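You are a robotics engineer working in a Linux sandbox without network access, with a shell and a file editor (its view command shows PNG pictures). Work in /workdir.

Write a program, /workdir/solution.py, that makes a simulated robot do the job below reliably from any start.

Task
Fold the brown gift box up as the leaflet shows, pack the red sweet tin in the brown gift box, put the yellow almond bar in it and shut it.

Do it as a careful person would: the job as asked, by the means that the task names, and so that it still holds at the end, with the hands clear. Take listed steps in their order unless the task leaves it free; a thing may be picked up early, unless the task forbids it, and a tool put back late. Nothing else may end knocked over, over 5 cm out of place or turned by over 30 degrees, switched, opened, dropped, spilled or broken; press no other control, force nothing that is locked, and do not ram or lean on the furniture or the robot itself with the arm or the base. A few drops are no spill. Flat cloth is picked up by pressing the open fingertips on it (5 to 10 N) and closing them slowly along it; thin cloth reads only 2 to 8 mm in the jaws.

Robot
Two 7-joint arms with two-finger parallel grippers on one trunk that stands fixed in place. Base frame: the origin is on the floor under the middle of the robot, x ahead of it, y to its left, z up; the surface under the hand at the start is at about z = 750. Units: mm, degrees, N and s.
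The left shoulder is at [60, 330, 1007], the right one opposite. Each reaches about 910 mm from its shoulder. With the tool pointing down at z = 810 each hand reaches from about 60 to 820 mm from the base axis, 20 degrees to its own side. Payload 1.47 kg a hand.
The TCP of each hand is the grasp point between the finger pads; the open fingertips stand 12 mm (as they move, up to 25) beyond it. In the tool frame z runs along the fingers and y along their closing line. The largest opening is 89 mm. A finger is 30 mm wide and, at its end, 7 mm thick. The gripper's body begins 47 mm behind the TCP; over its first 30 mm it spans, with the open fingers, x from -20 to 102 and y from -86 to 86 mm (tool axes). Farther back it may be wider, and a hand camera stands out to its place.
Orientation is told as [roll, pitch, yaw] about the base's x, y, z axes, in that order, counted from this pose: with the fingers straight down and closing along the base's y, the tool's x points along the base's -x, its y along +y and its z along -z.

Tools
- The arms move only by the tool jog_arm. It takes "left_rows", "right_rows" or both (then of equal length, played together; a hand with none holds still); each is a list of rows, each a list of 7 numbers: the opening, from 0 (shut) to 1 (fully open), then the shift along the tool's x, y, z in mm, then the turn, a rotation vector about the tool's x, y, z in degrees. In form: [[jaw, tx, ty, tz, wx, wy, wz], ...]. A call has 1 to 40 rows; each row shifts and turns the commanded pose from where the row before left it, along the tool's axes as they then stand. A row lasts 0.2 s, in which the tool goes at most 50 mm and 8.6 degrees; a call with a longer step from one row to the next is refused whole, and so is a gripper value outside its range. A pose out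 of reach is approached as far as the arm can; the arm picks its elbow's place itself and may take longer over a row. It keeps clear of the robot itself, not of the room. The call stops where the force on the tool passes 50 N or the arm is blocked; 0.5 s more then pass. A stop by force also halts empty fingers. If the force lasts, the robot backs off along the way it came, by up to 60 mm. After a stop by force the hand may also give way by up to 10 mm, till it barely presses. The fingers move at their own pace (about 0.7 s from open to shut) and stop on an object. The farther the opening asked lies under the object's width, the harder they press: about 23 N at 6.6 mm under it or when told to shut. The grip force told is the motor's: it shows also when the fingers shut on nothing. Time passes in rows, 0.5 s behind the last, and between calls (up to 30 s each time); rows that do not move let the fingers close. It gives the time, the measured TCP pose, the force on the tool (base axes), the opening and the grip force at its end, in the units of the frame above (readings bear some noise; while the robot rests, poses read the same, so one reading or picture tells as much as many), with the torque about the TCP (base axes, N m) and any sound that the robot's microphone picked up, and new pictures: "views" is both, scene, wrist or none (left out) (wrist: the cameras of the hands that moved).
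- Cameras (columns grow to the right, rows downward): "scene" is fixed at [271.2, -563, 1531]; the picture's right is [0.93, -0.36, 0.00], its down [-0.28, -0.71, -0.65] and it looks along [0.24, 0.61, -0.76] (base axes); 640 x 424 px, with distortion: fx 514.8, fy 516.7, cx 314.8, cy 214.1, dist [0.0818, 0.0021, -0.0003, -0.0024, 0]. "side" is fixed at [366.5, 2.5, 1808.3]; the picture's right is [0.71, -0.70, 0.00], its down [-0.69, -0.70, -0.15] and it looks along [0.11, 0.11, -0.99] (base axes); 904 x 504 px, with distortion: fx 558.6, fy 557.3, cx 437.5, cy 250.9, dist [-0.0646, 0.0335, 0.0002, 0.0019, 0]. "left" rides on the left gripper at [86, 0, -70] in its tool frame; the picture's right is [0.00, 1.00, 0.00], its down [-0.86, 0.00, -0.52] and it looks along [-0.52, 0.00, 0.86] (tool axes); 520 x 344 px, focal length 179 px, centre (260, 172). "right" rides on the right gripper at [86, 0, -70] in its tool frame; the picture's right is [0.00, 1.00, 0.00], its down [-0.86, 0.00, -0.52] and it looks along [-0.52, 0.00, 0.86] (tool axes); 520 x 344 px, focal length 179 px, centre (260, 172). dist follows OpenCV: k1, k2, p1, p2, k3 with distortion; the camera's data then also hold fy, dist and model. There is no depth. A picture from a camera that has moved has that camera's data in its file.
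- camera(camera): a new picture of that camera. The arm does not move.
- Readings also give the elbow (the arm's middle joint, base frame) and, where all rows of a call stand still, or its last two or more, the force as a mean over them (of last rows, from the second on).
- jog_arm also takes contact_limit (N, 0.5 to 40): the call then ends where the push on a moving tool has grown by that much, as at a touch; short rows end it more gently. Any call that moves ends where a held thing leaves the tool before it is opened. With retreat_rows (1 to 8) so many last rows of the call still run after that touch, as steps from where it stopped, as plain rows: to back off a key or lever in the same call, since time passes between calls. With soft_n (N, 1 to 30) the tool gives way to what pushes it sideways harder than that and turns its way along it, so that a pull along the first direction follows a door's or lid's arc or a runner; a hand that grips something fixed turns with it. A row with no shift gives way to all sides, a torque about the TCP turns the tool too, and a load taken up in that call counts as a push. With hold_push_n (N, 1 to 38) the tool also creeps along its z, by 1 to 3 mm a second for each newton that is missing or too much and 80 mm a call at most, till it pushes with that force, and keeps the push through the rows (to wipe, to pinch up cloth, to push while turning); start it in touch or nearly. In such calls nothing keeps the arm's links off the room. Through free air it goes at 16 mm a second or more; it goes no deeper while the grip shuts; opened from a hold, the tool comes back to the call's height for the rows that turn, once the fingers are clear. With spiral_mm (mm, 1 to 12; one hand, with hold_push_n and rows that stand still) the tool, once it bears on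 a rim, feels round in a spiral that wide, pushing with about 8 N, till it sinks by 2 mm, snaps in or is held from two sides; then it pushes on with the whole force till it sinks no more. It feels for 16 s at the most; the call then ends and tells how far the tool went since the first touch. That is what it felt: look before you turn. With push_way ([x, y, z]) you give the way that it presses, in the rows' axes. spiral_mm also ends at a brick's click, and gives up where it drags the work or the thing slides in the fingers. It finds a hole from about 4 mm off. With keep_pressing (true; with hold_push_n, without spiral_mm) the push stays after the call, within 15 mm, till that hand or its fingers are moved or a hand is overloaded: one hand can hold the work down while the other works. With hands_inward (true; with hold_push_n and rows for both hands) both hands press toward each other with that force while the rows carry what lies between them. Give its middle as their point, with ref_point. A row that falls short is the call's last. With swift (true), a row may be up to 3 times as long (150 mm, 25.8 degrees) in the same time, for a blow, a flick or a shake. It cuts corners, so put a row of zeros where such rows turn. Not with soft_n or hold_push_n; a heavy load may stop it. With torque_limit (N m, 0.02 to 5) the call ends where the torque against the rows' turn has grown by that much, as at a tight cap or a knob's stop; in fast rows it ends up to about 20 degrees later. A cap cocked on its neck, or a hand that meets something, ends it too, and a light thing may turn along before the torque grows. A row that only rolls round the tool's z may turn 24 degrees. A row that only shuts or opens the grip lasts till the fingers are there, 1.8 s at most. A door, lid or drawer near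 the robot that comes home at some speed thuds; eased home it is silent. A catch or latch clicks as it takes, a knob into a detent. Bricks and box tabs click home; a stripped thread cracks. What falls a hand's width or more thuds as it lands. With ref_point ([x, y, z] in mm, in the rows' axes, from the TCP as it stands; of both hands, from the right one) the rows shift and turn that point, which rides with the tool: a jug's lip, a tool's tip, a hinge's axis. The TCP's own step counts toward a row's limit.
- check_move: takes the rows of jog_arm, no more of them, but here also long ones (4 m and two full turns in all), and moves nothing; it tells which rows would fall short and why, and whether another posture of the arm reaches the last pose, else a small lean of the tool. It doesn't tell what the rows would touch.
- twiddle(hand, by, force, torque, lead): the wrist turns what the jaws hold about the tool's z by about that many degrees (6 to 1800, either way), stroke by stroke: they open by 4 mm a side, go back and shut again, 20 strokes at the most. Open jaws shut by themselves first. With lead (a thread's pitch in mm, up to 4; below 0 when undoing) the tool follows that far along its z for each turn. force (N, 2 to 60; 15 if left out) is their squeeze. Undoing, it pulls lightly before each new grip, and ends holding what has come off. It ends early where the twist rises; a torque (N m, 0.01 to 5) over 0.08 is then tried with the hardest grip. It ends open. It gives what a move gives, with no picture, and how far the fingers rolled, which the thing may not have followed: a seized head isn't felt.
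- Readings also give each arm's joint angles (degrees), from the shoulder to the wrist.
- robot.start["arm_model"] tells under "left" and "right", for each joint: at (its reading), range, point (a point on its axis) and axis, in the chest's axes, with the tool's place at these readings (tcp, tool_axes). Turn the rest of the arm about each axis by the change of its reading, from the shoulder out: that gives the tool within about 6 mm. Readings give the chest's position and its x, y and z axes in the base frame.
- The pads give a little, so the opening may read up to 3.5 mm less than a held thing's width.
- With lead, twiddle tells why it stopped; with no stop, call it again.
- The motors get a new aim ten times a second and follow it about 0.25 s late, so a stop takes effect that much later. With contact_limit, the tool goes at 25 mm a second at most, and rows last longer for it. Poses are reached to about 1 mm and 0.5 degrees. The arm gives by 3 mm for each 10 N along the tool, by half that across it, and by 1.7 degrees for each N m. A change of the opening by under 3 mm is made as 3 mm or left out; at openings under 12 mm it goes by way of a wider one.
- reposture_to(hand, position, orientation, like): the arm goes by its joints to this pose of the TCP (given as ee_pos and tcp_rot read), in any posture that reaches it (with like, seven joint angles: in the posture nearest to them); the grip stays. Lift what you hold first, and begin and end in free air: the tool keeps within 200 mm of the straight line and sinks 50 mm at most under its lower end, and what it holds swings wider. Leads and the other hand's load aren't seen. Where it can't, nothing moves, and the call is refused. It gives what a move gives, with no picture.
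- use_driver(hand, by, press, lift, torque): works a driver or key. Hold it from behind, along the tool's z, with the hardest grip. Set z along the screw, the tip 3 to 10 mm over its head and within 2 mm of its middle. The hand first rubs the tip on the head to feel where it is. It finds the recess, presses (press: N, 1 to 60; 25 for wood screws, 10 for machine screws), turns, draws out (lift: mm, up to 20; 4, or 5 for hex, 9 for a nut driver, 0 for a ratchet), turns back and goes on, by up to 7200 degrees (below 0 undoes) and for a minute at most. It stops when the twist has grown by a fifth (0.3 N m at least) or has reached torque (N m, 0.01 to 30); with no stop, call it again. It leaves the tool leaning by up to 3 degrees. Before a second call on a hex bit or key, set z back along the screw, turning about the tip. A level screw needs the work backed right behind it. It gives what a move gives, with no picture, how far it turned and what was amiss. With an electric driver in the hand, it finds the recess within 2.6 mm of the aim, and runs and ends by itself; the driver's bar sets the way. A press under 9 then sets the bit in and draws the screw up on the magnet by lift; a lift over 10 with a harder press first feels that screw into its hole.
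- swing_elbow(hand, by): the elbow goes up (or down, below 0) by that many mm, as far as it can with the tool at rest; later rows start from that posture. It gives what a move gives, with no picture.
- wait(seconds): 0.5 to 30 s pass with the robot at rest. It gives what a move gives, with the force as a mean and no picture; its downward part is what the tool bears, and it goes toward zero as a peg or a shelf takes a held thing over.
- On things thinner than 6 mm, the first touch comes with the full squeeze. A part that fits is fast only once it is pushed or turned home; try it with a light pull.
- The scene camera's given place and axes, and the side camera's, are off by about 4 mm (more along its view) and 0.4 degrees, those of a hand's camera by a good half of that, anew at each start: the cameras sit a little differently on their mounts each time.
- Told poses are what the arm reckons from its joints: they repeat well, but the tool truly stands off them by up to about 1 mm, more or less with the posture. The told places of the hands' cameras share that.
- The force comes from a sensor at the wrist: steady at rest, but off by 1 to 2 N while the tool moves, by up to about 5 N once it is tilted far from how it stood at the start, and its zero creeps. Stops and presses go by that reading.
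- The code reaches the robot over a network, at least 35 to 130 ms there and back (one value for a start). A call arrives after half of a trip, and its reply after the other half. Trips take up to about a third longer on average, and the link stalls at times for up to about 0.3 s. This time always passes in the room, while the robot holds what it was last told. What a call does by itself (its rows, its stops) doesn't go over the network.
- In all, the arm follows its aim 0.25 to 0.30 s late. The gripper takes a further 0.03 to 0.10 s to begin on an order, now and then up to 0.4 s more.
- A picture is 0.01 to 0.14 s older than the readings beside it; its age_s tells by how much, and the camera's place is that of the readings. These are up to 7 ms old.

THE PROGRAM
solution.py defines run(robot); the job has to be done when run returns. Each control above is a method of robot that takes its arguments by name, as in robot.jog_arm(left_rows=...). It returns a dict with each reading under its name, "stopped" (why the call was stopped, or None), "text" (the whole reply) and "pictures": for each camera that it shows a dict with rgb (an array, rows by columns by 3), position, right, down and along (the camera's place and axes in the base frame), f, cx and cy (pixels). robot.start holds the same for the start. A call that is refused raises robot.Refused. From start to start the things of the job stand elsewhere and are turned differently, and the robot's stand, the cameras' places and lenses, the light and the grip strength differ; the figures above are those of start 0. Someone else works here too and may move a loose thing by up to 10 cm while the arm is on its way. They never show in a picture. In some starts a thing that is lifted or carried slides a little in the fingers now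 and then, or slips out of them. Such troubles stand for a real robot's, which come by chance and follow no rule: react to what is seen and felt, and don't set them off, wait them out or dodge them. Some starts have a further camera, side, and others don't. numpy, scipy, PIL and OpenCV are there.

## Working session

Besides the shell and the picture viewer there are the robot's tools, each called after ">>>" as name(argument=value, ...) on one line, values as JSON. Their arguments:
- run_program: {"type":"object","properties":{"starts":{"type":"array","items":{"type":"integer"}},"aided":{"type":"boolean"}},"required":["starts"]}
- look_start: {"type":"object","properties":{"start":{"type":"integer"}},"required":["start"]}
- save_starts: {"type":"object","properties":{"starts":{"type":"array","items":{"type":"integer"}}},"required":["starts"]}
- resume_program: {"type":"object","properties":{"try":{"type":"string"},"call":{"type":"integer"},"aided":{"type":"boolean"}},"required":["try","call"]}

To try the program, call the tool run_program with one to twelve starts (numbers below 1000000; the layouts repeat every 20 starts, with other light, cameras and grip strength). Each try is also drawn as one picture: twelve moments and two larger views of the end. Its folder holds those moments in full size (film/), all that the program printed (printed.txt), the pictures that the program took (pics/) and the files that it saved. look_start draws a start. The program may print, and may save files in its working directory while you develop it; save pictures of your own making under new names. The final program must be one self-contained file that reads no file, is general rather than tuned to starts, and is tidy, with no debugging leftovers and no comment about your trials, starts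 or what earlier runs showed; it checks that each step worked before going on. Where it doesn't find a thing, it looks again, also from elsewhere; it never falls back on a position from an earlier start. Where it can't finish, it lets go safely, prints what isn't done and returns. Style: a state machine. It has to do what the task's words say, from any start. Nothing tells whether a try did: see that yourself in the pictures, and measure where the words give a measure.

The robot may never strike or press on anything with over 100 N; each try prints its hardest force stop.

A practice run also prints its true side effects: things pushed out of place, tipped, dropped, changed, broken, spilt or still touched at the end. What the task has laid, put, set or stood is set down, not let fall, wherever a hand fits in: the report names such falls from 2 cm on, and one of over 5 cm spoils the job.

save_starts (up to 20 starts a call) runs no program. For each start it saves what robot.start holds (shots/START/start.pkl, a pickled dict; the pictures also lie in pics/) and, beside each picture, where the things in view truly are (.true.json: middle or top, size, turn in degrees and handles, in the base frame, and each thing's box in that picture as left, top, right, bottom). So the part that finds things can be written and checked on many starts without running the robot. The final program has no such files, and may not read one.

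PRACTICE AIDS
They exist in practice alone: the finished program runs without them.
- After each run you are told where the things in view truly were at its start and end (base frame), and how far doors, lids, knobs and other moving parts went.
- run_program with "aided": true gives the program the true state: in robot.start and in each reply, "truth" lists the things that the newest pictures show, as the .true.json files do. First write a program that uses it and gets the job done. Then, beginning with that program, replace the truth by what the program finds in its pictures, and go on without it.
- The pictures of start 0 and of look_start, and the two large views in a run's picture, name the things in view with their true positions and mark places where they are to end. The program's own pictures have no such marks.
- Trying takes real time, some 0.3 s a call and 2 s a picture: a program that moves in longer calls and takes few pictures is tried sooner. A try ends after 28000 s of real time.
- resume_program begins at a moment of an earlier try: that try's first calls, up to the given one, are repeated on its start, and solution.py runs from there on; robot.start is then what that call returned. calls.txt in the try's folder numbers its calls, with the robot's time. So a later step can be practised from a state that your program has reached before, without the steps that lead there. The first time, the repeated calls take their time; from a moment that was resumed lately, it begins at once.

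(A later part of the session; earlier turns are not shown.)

View /workdir/w/all_side0.png

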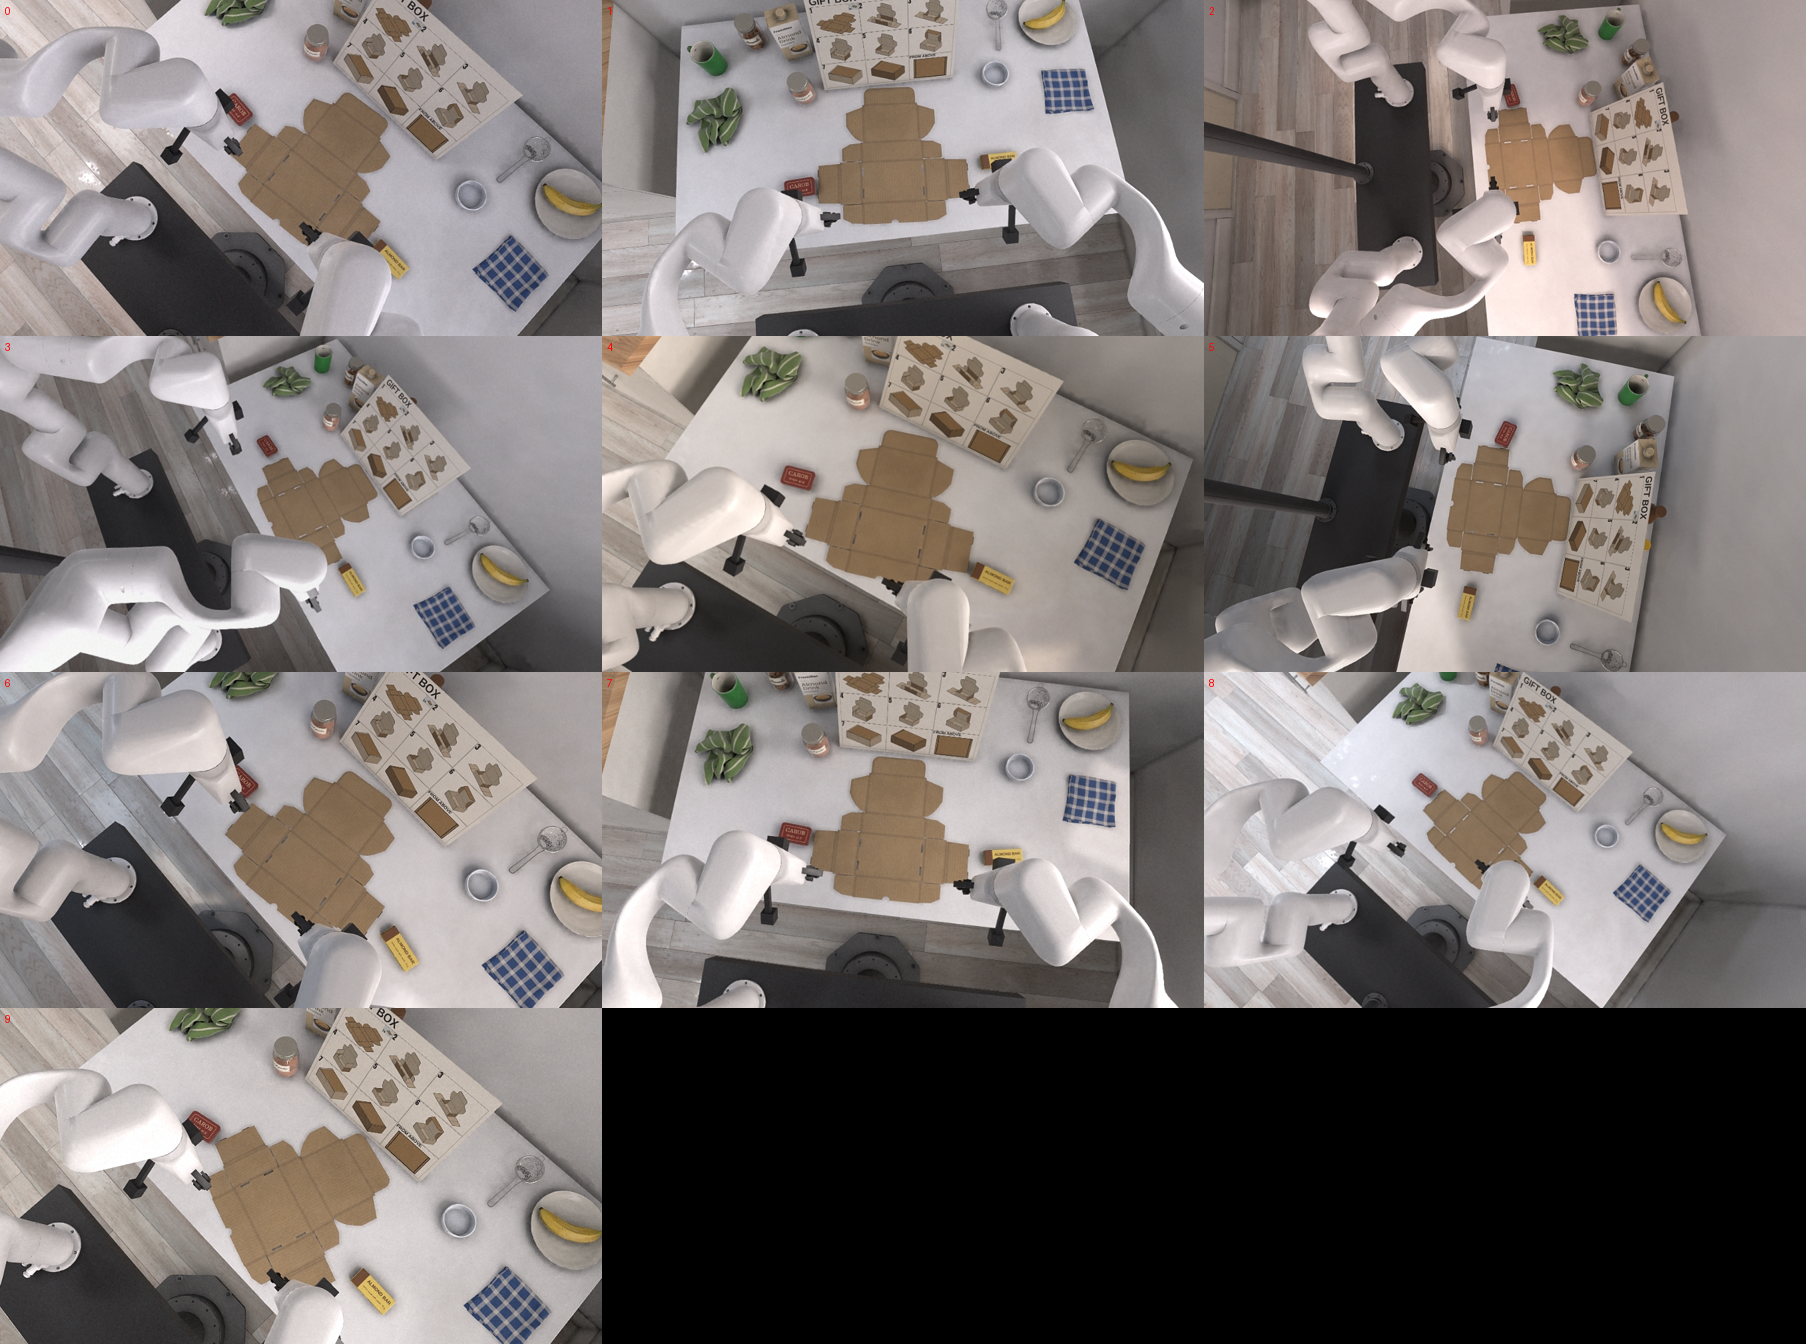

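View /workdir/w/all_scene1.png

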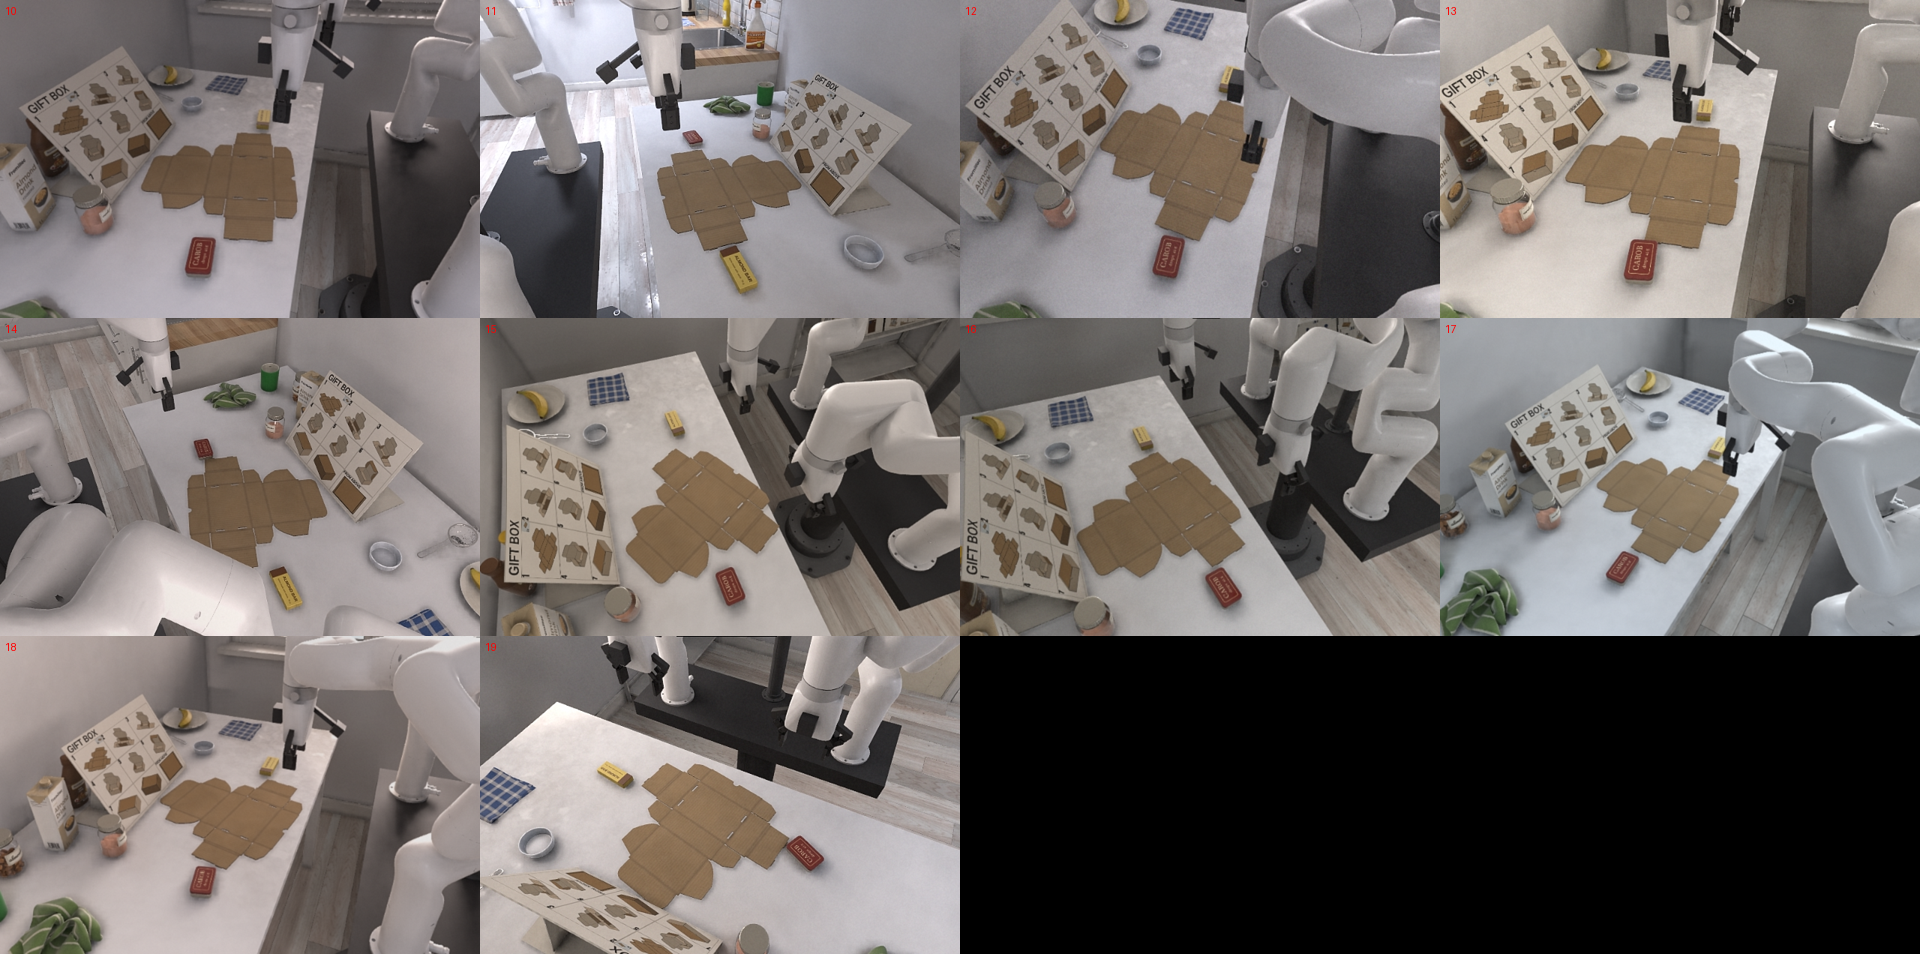

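```bash
mkdir -p /workdir/dev && cd /workdir/dev && cat > lib.py <<'EOF'
import numpy as np, math, json, pickle, time
from scipy.spatial.transform import Rotation as Rot
np.set_printoptions(precision=1, suppress=True, linewidth=200)
R0 = np.diag([-1.0, 1.0, -1.0])
A = lambda *a: np.array(a, float)
def unit(v):
    v = np.asarray(v, float); return v / np.linalg.norm(v)
def rot(axis, deg):
    return Rot.from_rotvec(unit(axis) * math.radians(deg)).as_matrix()
def Rx(d): return rot([1,0,0], d)
def Ry(d): return rot([0,1,0], d)
def Rz(d): return rot([0,0,1], d)
def rpy2R(rpy): return Rot.from_euler('xyz', rpy, degrees=True).as_matrix() @ R0
def R2rpy(R): return Rot.from_matrix(R @ R0).as_euler('xyz', degrees=True)
def frame(z, x):
    z = unit(z); x = np.asarray(x, float); x = unit(x - z * (x @ z))
    return np.column_stack([x, np.cross(z, x), z])
def rv(R): return np.degrees(Rot.from_matrix(R).as_rotvec())

class Rig:
    def __init__(s, robot):
        s.r = robot; s.last = robot.start; s.cmd = {}; s.jaw = {}; s.truth = {}; s.n = 0
        s.note(robot.start)
        for h in ('left', 'right'):
            s.sync(h); s.jaw[h] = min(1.0, s.last[h + '_gripper_width'] / 88.8)
    def note(s, rep):
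        if 'left_ee_pos' in rep: s.last = rep
        for t in (rep.get('truth') or []) if not isinstance(rep.get('truth'), dict) else rep['truth'].get('things', []):
            s.truth[t['name'].replace('brown gift box ', '')] = t
        return rep
    def meas(s, h): return np.array(s.last[h + '_ee_pos'], float), rpy2R(s.last[h + '_tcp_rot'])
    def sync(s, h): s.cmd[h] = s.meas(h)
    def force(s, h): return np.array(s.last[h + '_force'], float)
    def rows(s, h, way, step=40, turn=8):
        """way: list of (p, R, jaw[, nmin])"""
        p, R = s.cmd[h]; out = []
        for w in way:
            q, Q, j = w[:3]; n = w[3] if len(w) > 3 else 1
            d = rv(R.T @ Q)
            n = max(n, int(math.ceil(np.linalg.norm(q - p) / step)), int(math.ceil(np.linalg.norm(d) / turn)))
            p0, Ra = p, R
            for k in range(1, n + 1):
                pk = p0 + (q - p0) * k / n; Rk = Ra @ Rot.from_rotvec(np.radians(d) * k / n).as_matrix()
                out.append(([float(j), *map(float, R.T @ (pk - p)), *map(float, rv(R.T @ Rk))], pk, Rk)); p, R = pk, Rk
        return out
    def go(s, left=None, right=None, step=40, turn=8, tag='', **kw):
        plans = {h: s.rows(h, w, step, turn) for h, w in (('left', left), ('right', right)) if w}
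        n = max(len(v) for v in plans.values())
        for h, v in plans.items():
            while len(v) < n: v.append(([v[-1][0][0], 0, 0, 0, 0, 0, 0], v[-1][1], v[-1][2]))
        for i in range(0, n, 40):
            k2 = dict(kw)
            if i + 40 < n: k2.pop('views', None)
            rep = s.note(s.r.jog_arm(**{h + '_rows': [x[0] for x in v[i:i + 40]] for h, v in plans.items()}, **k2)); s.n += 1
            for h, v in plans.items():
                e = v[i:i + 40][-1]; s.cmd[h] = (e[1], e[2]); s.jaw[h] = e[0][0]
                m = s.meas(h)
                print(f'[{s.n}] {tag} t={rep["clock"]} {h[0]} p={m[0]} err={m[0]-e[1]} rerr={np.linalg.norm(rv(m[1].T@e[2])):.1f} F={s.force(h)} w={rep[h+"_gripper_width"]}', 'STOP ' + str(rep['stopped']) if rep['stopped'] else '', rep.get('sound') or '')
                if rep['stopped'] or 'hold_push_n' in kw or 'soft_n' in kw: s.sync(h)
            if rep['stopped']: break
        return rep
    def cam(s, c):
        rep = s.note(s.r.camera(camera=c)); s.n += 1
        return rep['pictures'][c]
    def angles(s):
        print('   ANG', {k: round(t['now']) for k, t in s.truth.items() if 'now' in t and abs(t['now']) > .5}, s.truth['brown gift box']['centre'], s.truth['brown gift box']['yaw'], s.truth['brown gift box']['tilt'])
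EOF
cat > mk.sh <<'EOF'
#!/bin/bash
cd /workdir/dev && cat "$@" > ../solution.py && python3 -m py_compile ../solution.py && echo built
EOF
chmod +x mk.sh
cat > e1.py <<'EOF'

def run(robot):
    g = Rig(robot)
    print(type(robot.start.get('truth')), [t['name'] for t in robot.start['truth']] if isinstance(robot.start.get('truth'), list) else robot.start.get('truth'))
    # leaflet
    rep = g.go(left=[(A(420,330,1000), R0, 1)], right=[(A(680,60,1010), Ry(-25)@R0, 1)], views='wrist')
    print(rep['text']); print(rep.keys())
    rep = g.go(right=[(A(560,60,900), Ry(25)@R0, 1)], views='wrist')
    # the other gripper from the side
    rep = g.go(left=[(A(500,130,900), R0, 1)], right=[(A(380,-60,900), frame([0,1,-.3],[0,0,1]), 1)] )
    print(rep['text'])
    g.cam('right')
    g.go(left=[(A(500,130,900), Rz(-90)@R0, 1)], right=[(A(500,20,860), frame([0,1,0.2],[0,0,1]), 1)] )
    g.cam('right')
    g.go(left=[(A(500,130,900), Rz(-90)@R0, 0, 6)] )
    g.cam('right'); g.cam('left')
    g.go(left=[(A(500,130,900), Rz(0)@R0, 0, 6)] )
    g.cam('right')
    print(g.truth.keys())
EOF
./mk.sh lib.py e1.py
```

```text
built
```

>>> run_program(starts=[0], aided=true)

```text
start 0: the program ran to its end; ended at 17 s after 11 calls; force stops 0; side effects: none; picture: runs/002_start0/film.png
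truly, at the start (base frame, mm): brown gift box middle [467.0, 54.0, 751.0], turned -83.0 degrees; red sweet tin middle [487.0, 353.0, 760.0], turned -94.0 degrees; brown gift box inside top [471.0, 54.0, 753.0], turned -83.0 degrees; yellow almond bar middle [494.0, -253.0, 759.0], turned -91.0 degrees; brown gift box left inner wall middle [442.0, 251.0, 751.0], turned to 0.0 degrees (shut 90.0, open 0.0); brown gift box left wall top middle [447.0, 217.0, 751.0], turned to 0.0 degrees (shut 90.0, open 0.0); brown gift box left outer wall middle [451.0, 183.0, 751.0], turned to 0.0 degrees (shut 90.0, open 0.0); brown gift box left front ear middle [358.0, 165.0, 751.0], turned to -0.0 degrees (shut 90.0, open 0.0); brown gift box left back ear middle [545.0, 188.0, 751.0], turned to 0.0 degrees (shut 90.0, open 0.0); brown gift box right front ear middle [388.0, -80.0, 751.0], turned to -0.0 degrees (shut 90.0, open 0.0); brown gift box front wall middle [372.0, 42.0, 751.0], turned to 0.0 degrees (shut 90.0, open 0.0); brown gift box right outer wall middle [482.0, -75.0, 751.0], turned to 0.0 degrees (shut 90.0, open 0.0); brown gift box right wall top middle [487.0, -110.0, 751.0], turned to 0.0 degrees (shut 90.0, open 0.0); brown gift box right inner wall middle [491.0, -144.0, 751.0], turned to 0.0 degrees (shut 90.0, open 0.0); brown gift box back wall middle [562.0, 65.0, 751.0], turned to -0.0 degrees (shut 90.0, open 0.0); brown gift box left lid wing middle [643.0, 187.0, 751.0], turned to 0.0 degrees (shut 90.0, open 0.0)
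truly, at the end (base frame, mm): brown gift box middle [467.0, 54.0, 751.0], turned -83.0 degrees; red sweet tin middle [487.0, 353.0, 760.0], turned -94.0 degrees; brown gift box inside top [471.0, 54.0, 753.0], turned -83.0 degrees; yellow almond bar middle [494.0, -253.0, 759.0], turned -91.0 degrees; brown gift box back wall middle [562.0, 65.0, 751.0], turned to -0.0 degrees (shut 90.0, open 0.0); brown gift box right back ear middle [575.0, -57.0, 751.0], turned to 0.0 degrees (shut 90.0, open 0.0); brown gift box left outer wall middle [451.0, 183.0, 751.0], turned to 0.0 degrees (shut 90.0, open 0.0); brown gift box left back ear middle [545.0, 188.0, 751.0], turned to 0.0 degrees (shut 90.0, open 0.0); brown gift box right outer wall middle [482.0, -75.0, 751.0], turned to 0.0 degrees (shut 90.0, open 0.0); brown gift box lid middle [655.0, 77.0, 751.0], turned to -0.0 degrees (shut 90.0, open 0.0); brown gift box left wall top middle [447.0, 217.0, 751.0], turned to 0.0 degrees (shut 90.0, open 0.0); brown gift box right lid wing middle [669.0, -33.0, 751.0], turned to 0.0 degrees (shut 90.0, open 0.0); brown gift box right wall top middle [487.0, -110.0, 751.0], turned to 0.0 degrees (shut 90.0, open 0.0); brown gift box left inner wall middle [442.0, 251.0, 751.0], turned to 0.0 degrees (shut 90.0, open 0.0); brown gift box left front ear middle [358.0, 165.0, 751.0], turned to -0.0 degrees (shut 90.0, open 0.0); brown gift box right inner wall middle [491.0, -144.0, 751.0], turned to 0.0 degrees (shut 90.0, open 0.0)
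truly, parts that move: brown gift box left inner wall turns from 90 (shut) to 0 (open) degrees: 0 at the start, 0 to 0 on the way, 0 at the end; brown gift box left wall top turns from 90 (shut) to 0 (open) degrees: 0 at the start, 0 to 0 on the way, 0 at the end; brown gift box left outer wall turns from 90 (shut) to 0 (open) degrees: 0 at the start, 0 to 0 on the way, 0 at the end; brown gift box left front ear turns from 90 (shut) to 0 (open) degrees: -0 at the start, -0 to -0 on the way, -0 at the end; brown gift box left back ear turns from 90 (shut) to 0 (open) degrees: 0 at the start, 0 to 0 on the way, 0 at the end; brown gift box right front ear turns from 90 (shut) to 0 (open) degrees: -0 at the start, -0 to -0 on the way, -0 at the end; brown gift box front wall turns from 90 (shut) to 0 (open) degrees: 0 at the start, 0 to 0 on the way, 0 at the end; brown gift box right outer wall turns from 90 (shut) to 0 (open) degrees: 0 at the start, 0 to 0 on the way, 0 at the end
0.0, -360.0]
right joints allow a turn about the tool's z of: [340.0, -40.0]
chest position: [-0.0, 0.0, 1007.2]
chest axes: [[1.0, 0.0001, -0.0001], [-0.0001, 1.0, -0.0001], [0.0001, 0.0001, 1.0]]
dict_keys(['stopped', 'text', 'clock', 'left_ee_pos', 'left_tcp_rot', 'left_force', 'left_torque', 'left_gripper_width', 'left_grip_force', 'left_joint angles', 'left_elbow', 'right_ee_pos', 'right_tcp_rot', 'right_force', 'right_torque', 'right_gripper_width', 'right_grip_force', 'right_joint angles', 'right_elbow', "left joints allow a turn about the tool's z of", "right joints allow a turn about the tool's z of", 'chest position', 'chest axes', 'truth', 'pictures'])
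[2]  t=4.5 r p=[591.6  59.5 928.8] err=[31.6 -0.5 28.8] rerr=13.5 F=[0.4 0.1 0.1] w=88.8  
[3]  t=8.0 l p=[499.6 130.2 899.7] err=[-0.4  0.2 -0.3] rerr=0.1 F=[ 0.  -0.3 -0.1] w=88.8  
[3]  t=8.0 r p=[416.6 -60.3 887.4] err=[ 36.6  -0.3 -12.6] rerr=13.7 F=[ 1.   0.3 -0.6] w=88.8  
clock: 8.0
left_ee_pos: [499.6, 130.2, 899.7]
left_tcp_rot: [0.0, -0.1, 0.0]
left_force: [0.0, -0.3, -0.1]
left_torque: [0.05, 0.0, 0.01]
left_gripper_width: 88.8
left_grip_force: 0.1
left_joint angles: [131.2, -32.4, -97.9, 118.2, -36.9, 62.3, -128.9]
left_elbow: [206.0, 418.1, 1251.0]
right_ee_pos: [416.6, -60.3, 887.4]
right_tcp_rot: [39.9, 68.4, -52.1]
right_force: [1.0, 0.3, -0.6]
right_torque: [0.07, 0.04, 0.13]
right_gripper_width: 88.8
right_grip_force: 0.1
right_joint angles: [1.0, 6.8, 9.3, 146.4, 94.7, 67.9, -166.3]
right_elbow: [145.9, -320.1, 1292.2]
left joints allow a turn about the tool's z of: [60.0, -320.0]
right joints allow a turn about the tool's z of: [340.0, 0.0]
chest position: [-0.1, -0.1, 1007.2]
chest axes: [[1.0, -0.0001, 0.0], [0.0001, 1.0, 0.0], [0.0, 0.0, 1.0]]
[5]  t=11.1 l p=[500.5 130.3 899.5] err=[ 0.5  0.3 -0.5] rerr=21.1 F=[-0.8 -0.2  0.3] w=88.8  
[5]  t=11.1 r p=[542.5  19.8 876.3] err=[42.5 -0.2 16.3] rerr=13.6 F=[ 0.7  0.6 -0.6] w=88.8  
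[7]  t=13.7 l p=[500.3 130.3 899.4] err=[ 0.3  0.3 -0.6] rerr=21.1 F=[-0.6 -0.3  0.3] w=0.0  
[10]  t=17.1 l p=[499.8 130.2 899.8] err=[-0.2  0.2 -0.2] rerr=21.1 F=[ 0.1 -0.3 -0.2] w=0.0  
dict_keys(['brown gift box', 'red sweet tin', 'inside', 'yellow almond bar', 'left inner wall', 'left wall top', 'left outer wall', 'left front ear', 'left back ear', 'right front ear', 'front wall', 'right outer wall', 'right wall top', 'right inner wall', 'back wall', 'left lid wing', 'lid', 'tuck flap', 'gift box leaflet', 'right lid wing', 'right back ear'])
```

```bash
cd /workdir/runs/002_start0 && ls . pics film && cat calls.txt | cut -c1-200 && head -c 2500 printed.txt && cd /workdir && cat > dev/mont.py <<'EOF'
import sys
from PIL import Image, ImageDraw
out, n, sc = sys.argv[1], int(sys.argv[2]), float(sys.argv[3])
fs = sys.argv[4:]
ims = [Image.open(f).convert('RGB') for f in fs]
w = int(max(i.width for i in ims) * sc); h = int(max(i.height for i in ims) * sc)
M = Image.new('RGB', (w * n, h * ((len(ims) + n - 1) // n)))
for k, (f, im) in enumerate(zip(fs, ims)):
    im = im.resize((int(im.width * sc), int(im.height * sc)), Image.LANCZOS)
    ImageDraw.Draw(im).text((3, 3), f.split('/')[-1], fill=(255, 0, 0))
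    M.paste(im, (k % n * w, k // n * h))
M.save(out)
EOF
python3 dev/mont.py w/m.png 3 1.2 runs/002_start0/pics/0{01,02,04,06,08,09,11}*.png 2>&1 | tail -1
```

```text
.:
calls.txt
film
film.png
pics
printed.txt
solution.py

film:
00_0s.png
01_0s.png
02_8s.png
03_8s.png
04_8s.png
05_8s.png
06_14s.png
07_14s.png
08_14s.png
09_14s.png
10_17s.png
11_17s.png

pics:
000_left.json
000_left.png
000_right.json
000_right.png
000_scene.json
000_scene.png
000_side.json
000_side.png
001_left.json
001_left.png
001_right.json
001_right.png
002_right.json
002_right.png
005_right.json
005_right.png
007_right.json
007_right.png
010_right.json
010_right.png
011_left.json
011_left.png
013_right.json
013_right.png
1 2.6 s jog_arm
2 4.5 s jog_arm
3 8.0 s jog_arm
4 8.2 s camera
5 11.1 s jog_arm
6 11.2 s camera
7 13.7 s jog_arm
8 13.8 s camera
9 14.0 s camera
10 17.1 s jog_arm
11 17.3 s camera
<class 'list'> ['brown gift box', 'red sweet tin', 'brown gift box inside', 'yellow almond bar', 'brown gift box left inner wall', 'brown gift box left wall top', 'brown gift box left outer wall', 'brown gift box left front ear', 'brown gift box left back ear', 'brown gift box right front ear', 'brown gift box front wall', 'brown gift box right outer wall', 'brown gift box right wall top', 'brown gift box right inner wall', 'brown gift box back wall', 'brown gift box left lid wing']
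[1]  t=2.6 l p=[419.6 330.  999.7] err=[-0.4  0.  -0.3] rerr=0.1 F=[-0.3 -0.4  0.2] w=88.8  
[1]  t=2.6 r p=[ 679.8   60.  1009.7] err=[-0.2  0.  -0.3] rerr=0.2 F=[ 0.2  0.5 -0.4] w=88.8  
clock: 2.6
left_ee_pos: [419.6, 330.0, 999.7]
left_tcp_rot: [0.0, -0.1, 0.1]
left_force: [-0.3, -0.4, 0.2]
left_torque: [0.06, -0.05, 0.0]
left_gripper_width: 88.8
left_grip_force: 0.2
left_joint angles: [76.3, -51.4, -55.9, 130.6, -40.6, 85.7, -142.7]
left_elbow: [53.1, 545.0, 1213.0]
right_ee_pos: [679.8, 60.0, 1009.7]
right_tcp_rot: [0.2, -24.9, -0.2]
right_force: [0.2, 0.5, -0.4]
right_torque: [-0.05, 0.0, -0.04]
right_gripper_width: 88.8
right_grip_force: 0.0
right_joint angles: [41.6, 38.8, -9.1, 63.3, -9.9, 58.0, -140.6]
right_elbow: [233.0, -187.0, 1202.8]
left joints allow a turn about the tool's z of: [60.0, -360.0]
right joints allow a turn about the tool's z of: [340.0, -40.0]
chest position: [-0.0, 0.0, 1007.2]
chest axes: [[1.0, 0.0001, -0.0001], [-0.0001, 1.0, -0.0001], [0.0001, 0.0001, 1.0]]
dict_keys(['stopped', 'text', 'clock', 'left_ee_pos', 'left_tcp_rot', 'left_force', 'left_torque', 'left_gripper_width', 'left_grip_force', 'left_joint angles', 'left_elbow', 'right_ee_pos', 'right_tcp_rot', 'right_force', 'right_torque', 'right_gripper_width', 'right_grip_force', 'right_joint angles', 'right_elbow', "left joints allow a turn about the tool's z of", "right joints allow a turn about the tool's z of", 'chest position', 'chest axes', 'truth', 'pictures'])
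[2]  t=4.5 r p=[591.6  59.5 928.8] err=[31.6 -0.5 28.8] rerr=13.5 F=[0.4 0.1 0.1] w=88.8  
[3]  t=8.0 l p=[499.6 130.2 899.7] err=[-0.4  0.2 -0.3] rerr=0.1 F=[ 0.  -0.3 -0.1] w=88.8  
[3]  t=8.0 r p=[416.6 -60.3 887.4] err=[ 36.6  -0.3 -12.6] rerr=13.7 F=[ 1.   0.3 -0.6] w=88.8  
clock: 8.0
left_ee_pos: [499.6, 130.2, 899.7]
left_tcp_rot: [0.0, -0.1, 0.0]
left_force: [0.0, -0.3, -0.1]
left_torque: [0.05, 0.0, 0.01]
left_gripper_width: 88.8
left_grip_force: 0.1
left_joint angles: [131.2, -32.4, -97.9, 118.2, -36.9, 62.3, -128FileNotFoundError: [Errno 2] No such file or directory: 'runs/002_start0/pics/004*.png'
```

View /workdir/runs/002_start0/film.png

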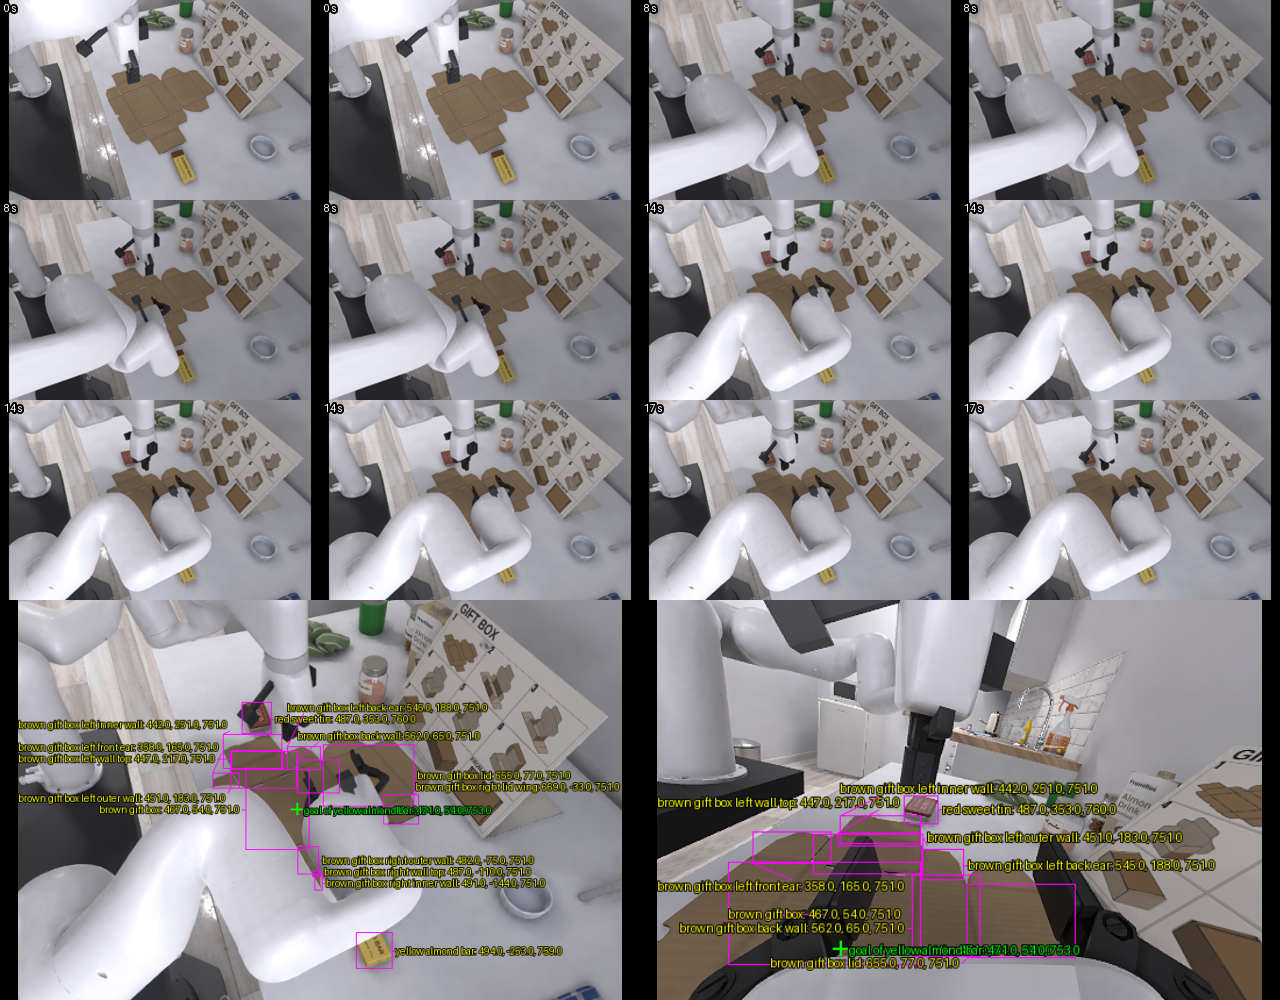

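```bash
cd /workdir && P=runs/002_start0/pics; python3 dev/mont.py w/m.png 3 1.25 $P/001_right.png $P/002_right.png $P/005_right.png $P/007_right.png $P/010_right.png $P/013_right.png; python3 -c "
from PIL import Image
Image.open('$P/001_right.png').rotate(180).crop((110,20,410,344)).resize((1200,1296),Image.LANCZOS).save('w/l.png')"
```

```text
(no output)
```

View /workdir/w/m.png

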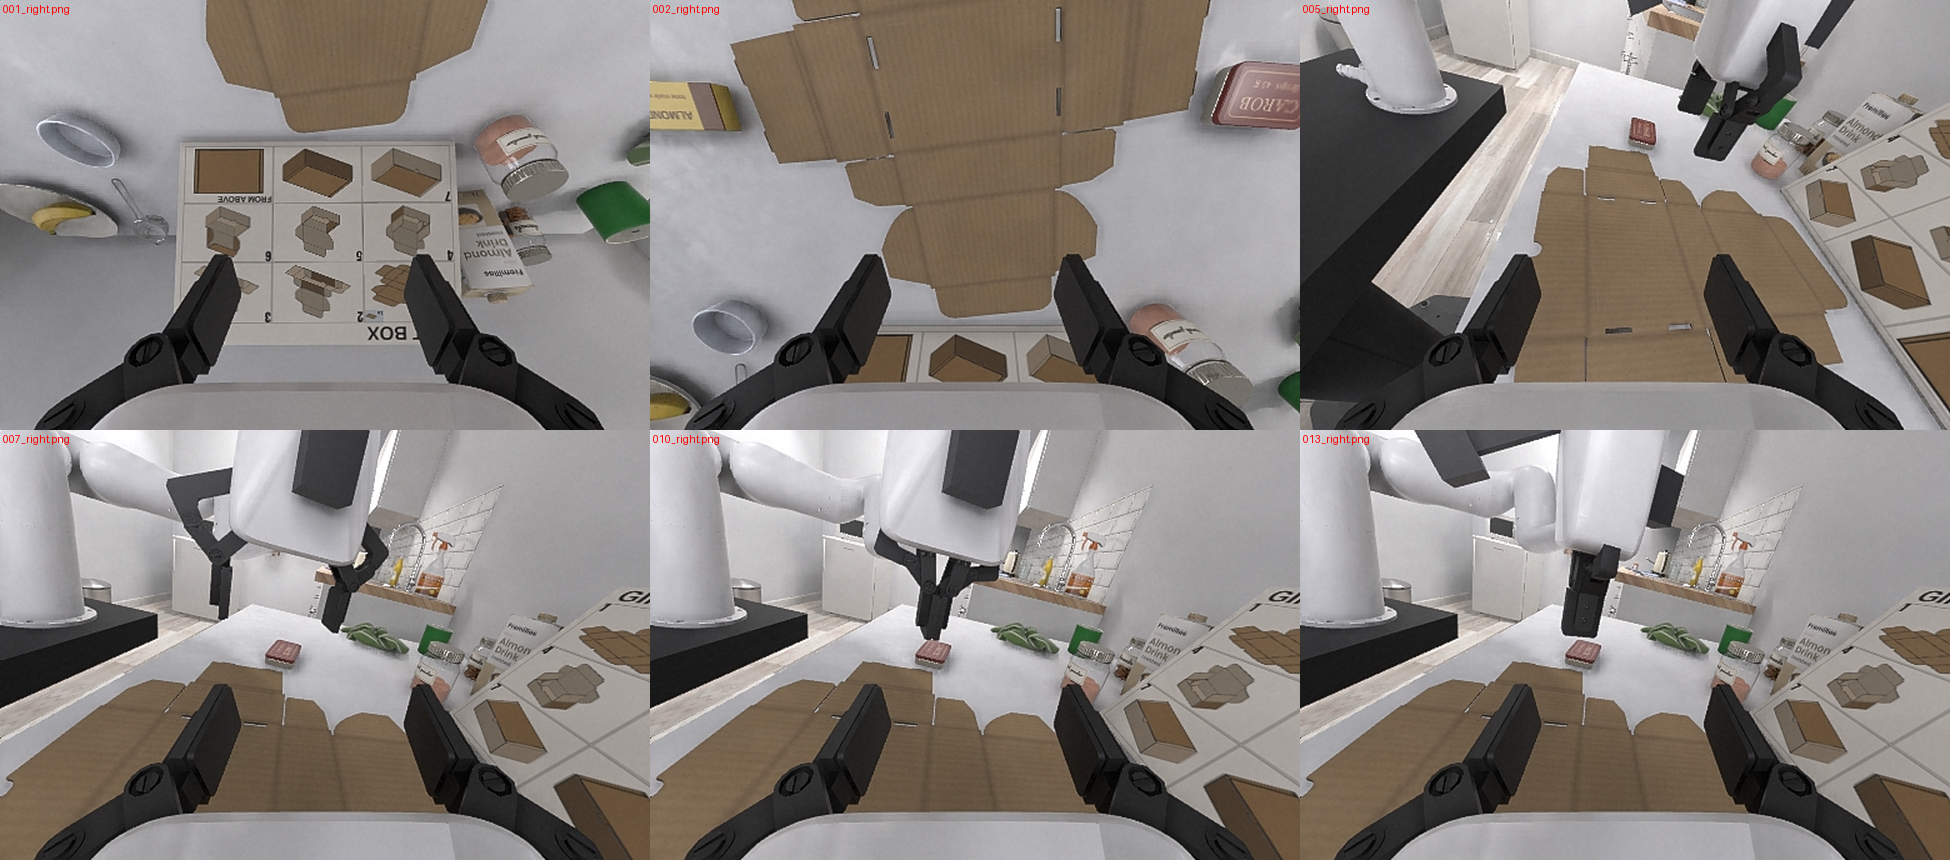

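```bash
cd /workdir/dev && python3 - <<'EOF'
s=open('lib.py').read()
s=s.replace("""if rep['stopped'] or 'hold_push_n' in kw or 'soft_n' in kw: s.sync(h)""","""if rep['stopped'] or 'hold_push_n' in kw or 'soft_n' in kw or np.linalg.norm(m[0]-e[1])>12 or np.linalg.norm(rv(m[1].T@e[2]))>5: s.sync(h)""")
s+='''
class Box:
    def __init__(s, c, yaw): s.c = A(c[0], c[1], 750.0); s.yaw = yaw; s.R = Rz(yaw)
    def p(s, x, y, z): return s.c + s.R @ A(x, y, z)
    def inv(s, p): return s.R.T @ (np.asarray(p, float) - s.c)
    def tip(s, x, y, z, Q, jaw=0, off=(0, 0, 0)):
        """pose that puts the point `off` (tool axes, from the middle of the fingertips) at box point"""
        R = s.R @ Q
        return (s.p(x, y, z) - R @ (A(*off) + A(0, 0, tiplen(jaw))), R, jaw)
def tiplen(jaw):
    w = jaw * 88.8
    y = 35.465 - (88.8 - w) / 2
    return 12.0 + math.sqrt(55.0 ** 2 - y * y) - 42.04
def truebox(g):
    t = g.truth['brown gift box']; return Box(t['centre'], t['yaw'] + 90)
'''
open('lib.py','w').write(s)
EOF
cat > e2.py <<'EOF'

def run(robot):
    g = Rig(robot); B = Box((466.6, 54), 7.0)
    QL = Rx(-35) @ R0          # fingers point toward -y: hand leans to the left
    QR = R0
    g.go(left=[B.tip(20, 70, 100, QL), B.tip(20, 70, 14, QL)], right=[B.tip(-150, -50, 100, QR), B.tip(-150, -50, 8, QR)])
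    r = g.go(right=[B.tip(-150, -50, -4, QR) + (12,)], contact_limit=2, tag='touch'); print(r['text'][:700])
    z0 = g.meas('right')[0][2]
    r = g.go(right=[(g.cmd['right'][0], g.cmd['right'][1], 0, 3)], tag='still')
    r = g.go(left=[B.tip(20, 70, 14, QL) + (5,)], hold_push_n=12, keep_pressing=True, push_way=list((B.R @ QL).T @ A(0, 0, -1)), tag='hold'); print(r['text'][-500:])
    p, R = g.cmd['right']
    p = p.copy(); p[2] = z0 + 0.6
    g.go(right=[(p, R, 0, 2)])
    r = g.go(right=[(p + B.R @ A(14, 0, 0), R, 0, 28)], contact_limit=3, tag='edge')
    print('edge at', B.inv(g.meas('right')[0]), g.force('left'))
    p, R = g.cmd['right']
    L = 63
    for a0, a1 in ((0, 5), (5, 10), (10, 20), (20, 30), (30, 45)):
        g.go(right=[(p + B.R @ A(L * (1 - math.cos(math.radians(a))) + 0.5, 0, L * math.sin(math.radians(a))), R, 0) for a in np.linspace(a0, a1, 5)[1:]], tag=f'arc{a1}')
        g.angles()
    g.cam('scene'); g.cam('right'); g.cam('left'); g.angles()
EOF
./mk.sh lib.py e2.py
```

```text
built
```

>>> run_program(starts=[0], aided=true)

```text
start 0: the program ran to its end; ended at 22 s after 14 calls; force stops 0; side effects: gift box is still touched; picture: runs/003_start0/film.png
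truly, at the start (base frame, mm): brown gift box middle [467.0, 54.0, 751.0], turned -83.0 degrees; red sweet tin middle [487.0, 353.0, 760.0], turned -94.0 degrees; brown gift box inside top [471.0, 54.0, 753.0], turned -83.0 degrees; yellow almond bar middle [494.0, -253.0, 759.0], turned -91.0 degrees; brown gift box left inner wall middle [442.0, 251.0, 751.0], turned to 0.0 degrees (shut 90.0, open 0.0); brown gift box left wall top middle [447.0, 217.0, 751.0], turned to 0.0 degrees (shut 90.0, open 0.0); brown gift box left outer wall middle [451.0, 183.0, 751.0], turned to 0.0 degrees (shut 90.0, open 0.0); brown gift box left front ear middle [358.0, 165.0, 751.0], turned to -0.0 degrees (shut 90.0, open 0.0); brown gift box left back ear middle [545.0, 188.0, 751.0], turned to 0.0 degrees (shut 90.0, open 0.0); brown gift box right front ear middle [388.0, -80.0, 751.0], turned to -0.0 degrees (shut 90.0, open 0.0); brown gift box front wall middle [372.0, 42.0, 751.0], turned to 0.0 degrees (shut 90.0, open 0.0); brown gift box right outer wall middle [482.0, -75.0, 751.0], turned to 0.0 degrees (shut 90.0, open 0.0); brown gift box right wall top middle [487.0, -110.0, 751.0], turned to 0.0 degrees (shut 90.0, open 0.0); brown gift box right inner wall middle [491.0, -144.0, 751.0], turned to 0.0 degrees (shut 90.0, open 0.0); brown gift box back wall middle [562.0, 65.0, 751.0], turned to -0.0 degrees (shut 90.0, open 0.0); brown gift box left lid wing middle [643.0, 187.0, 751.0], turned to 0.0 degrees (shut 90.0, open 0.0)
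truly, at the end (base frame, mm): brown gift box middle [467.0, 53.0, 751.0], turned -83.0 degrees; red sweet tin middle [487.0, 353.0, 760.0], turned -94.0 degrees; brown gift box inside top [471.0, 54.0, 753.0], turned -83.0 degrees; yellow almond bar middle [494.0, -253.0, 759.0], turned -91.0 degrees; brown gift box left outer wall middle [451.0, 182.0, 752.0], turned to 0.0 degrees (shut 90.0, open 0.0); brown gift box left wall top middle [447.0, 217.0, 752.0], turned to -0.0 degrees (shut 90.0, open 0.0); brown gift box left back ear middle [546.0, 188.0, 752.0], turned to 0.0 degrees (shut 90.0, open 0.0); brown gift box front wall middle [373.0, 42.0, 752.0], turned to 0.1 degrees (shut 90.0, open 0.0); brown gift box right front ear middle [389.0, -81.0, 752.0], turned to 0.0 degrees (shut 90.0, open 0.0); brown gift box back wall middle [562.0, 65.0, 751.0], turned to 0.0 degrees (shut 90.0, open 0.0); brown gift box left inner wall middle [443.0, 251.0, 752.0], turned to -0.0 degrees (shut 90.0, open 0.0); brown gift box left front ear middle [359.0, 164.0, 752.0], turned to 0.0 degrees (shut 90.0, open 0.0); brown gift box right outer wall middle [483.0, -76.0, 751.0], turned to -0.0 degrees (shut 90.0, open 0.0); brown gift box left lid wing middle [643.0, 186.0, 752.0], turned to 0.0 degrees (shut 90.0, open 0.0); brown gift box right wall top middle [488.0, -110.0, 751.0], turned to 0.0 degrees (shut 90.0, open 0.0); brown gift box lid middle [655.0, 77.0, 751.0], turned to -0.0 degrees (shut 90.0, open 0.0)
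truly, parts that move: brown gift box left inner wall turns from 90 (shut) to 0 (open) degrees: 0 at the start, 0 to 0 on the way, -0 at the end; brown gift box left wall top turns from 90 (shut) to 0 (open) degrees: 0 at the start, 0 to 0 on the way, -0 at the end; brown gift box left outer wall turns from 90 (shut) to 0 (open) degrees: 0 at the start, 0 to 0 on the way, 0 at the end; brown gift box left front ear turns from 90 (shut) to 0 (open) degrees: -0 at the start, -0 to -0 on the way, 0 at the end; brown gift box left back ear turns from 90 (shut) to 0 (open) degrees: 0 at the start, 0 to 0 on the way, 0 at the end; brown gift box right front ear turns from 90 (shut) to 0 (open) degrees: -0 at the start, -0 to -0 on the way, 0 at the end; brown gift box front wall turns from 90 (shut) to 0 (open) degrees: 0 at the start, 0 to 0.1 on the way, 0.1 at the end; brown gift box right outer wall turns from 90 (shut) to 0 (open) degrees: 0 at the start, 0 to 0 on the way, -0 at the end
 5.2
left_ee_pos: [476.4, 139.3, 784.0]
left_tcp_rot: [-35.2, 0.0, 6.9]
left_force: [-2.5, 0.9, 1.3]
left_torque: [-0.03, -0.33, 0.27]
left_gripper_width: 0.0
left_grip_force: 19.0
left_joint angles: [116.4, -54.2, -111.6, 139.6, -45.6, 19.5, -136.6]
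left_elbow: [214.9, 530.9, 1162.8]
right_ee_pos: [323.6, -13.7, 774.2]
right_tcp_rot: [0.0, 0.1, 6.9]
right_force: [0.3, 0.4, 0.4]
right_torque: [-0.04, 0.05, 0.0]
right_gripper_width: 0.0
right_grip_force: 17.1
right_joint angles: [50.8, 10.5, -0.6, 141.1, 0.3, 28.5, -136.9]
right_elbow: [126.9, -249.0, 1286.0]
right joints allow a turn about the tool's z of: [360.0, -40.0]
chest position: [-0.1, -0.1, 1007.2]
chest axes: [[1.0, 0.0, 0.0]
[3] still t=6.5 r p=[323.7 -13.7 774.3] err=[0.1 0.  0.1] rerr=0.1 F=[0.2 0.4 0.2] w=0.0  
[4] hold t=8.2 l p=[476.3 139.2 774.4] err=[ 0.1 -0.5 -9.4] rerr=0.4 F=[-4.5  3.3 10.2] w=0.0  
30.1, 1159.0]
right_ee_pos: [323.5, -13.7, 774.3]
right_tcp_rot: [0.0, 0.0, 6.9]
right_force: [0.3, 0.3, 0.1]
right_mean force: [0.19, 0.29, 0.18]
right_torque: [-0.04, 0.06, 0.0]
right_gripper_width: 0.0
right_grip_force: 16.6
right_joint angles: [50.8, 10.5, -0.6, 141.1, 0.3, 28.5, -136.9]
right_elbow: [126.9, -249.0, 1286.0]
left joints allow a turn about the tool's z of: [50.0, -360.0]
chest position: [-0.3, -0.1, 1007.2]
chest axes: [[1.0, 0.0, 0.0002], [0.0, 1.0, 0.0], [-0.0002, 0.0, 1.0]]
[5]  t=9.3 r p=[323.5 -13.7 774.3] err=[-0.1  0.  -0.5] rerr=0.1 F=[0.1 0.5 0.1] w=0.0  
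[6] edge t=13.9 r p=[332.2 -13.  775.1] err=[-5.3 -1.   0.3] rerr=0.1 F=[-0.1  0.2  0.4] w=0.0 STOP stopped in row 20 (right hand): the force on the tool changed by as much as was asked; the commanded pose now lies on the row's line, as far along as the tool got 
edge at [-141.6  -50.1   25.1] [-4.5  3.3 12.4]
[7] arc5 t=15.4 r p=[332.7 -12.3 780.1] err=[-0.2  0.6 -0.5] rerr=0.0 F=[0.  0.2 0. ] w=0.0  
   ANG {} [467.0, 53.0, 751.0] -83.0 0
[8] arc10 t=16.9 r p=[333.  -12.8 786.3] err=[-0.6  0.   0.3] rerr=0.0 F=[0.2 0.1 0.2] w=0.0  
   ANG {} [467.0, 53.0, 751.0] -83.0 0
[9] arc20 t=18.4 r p=[336.2 -11.9 796.6] err=[-0.3  0.6 -0. ] rerr=0.0 F=[-0.1  0.1  0.1] w=0.0  
   ANG {} [467.0, 53.0, 751.0] -83.0 0
[10] arc30 t=19.9 r p=[340.8 -11.8 806.3] err=[-0.3  0.1 -0.3] rerr=0.0 F=[0.1 0.2 0.2] w=0.0  
   ANG {} [467.0, 53.0, 751.0] -83.0 0
[11] arc45 t=21.4 r p=[350.4 -10.2 820.3] err=[-0.6  0.5  0.7] rerr=0.0 F=[ 0.1  0.2 -0.1] w=0.0  
   ANG {} [467.0, 53.0, 751.0] -83.0 0
   ANG {} [467.0, 53.0, 751.0] -83.0 0
```

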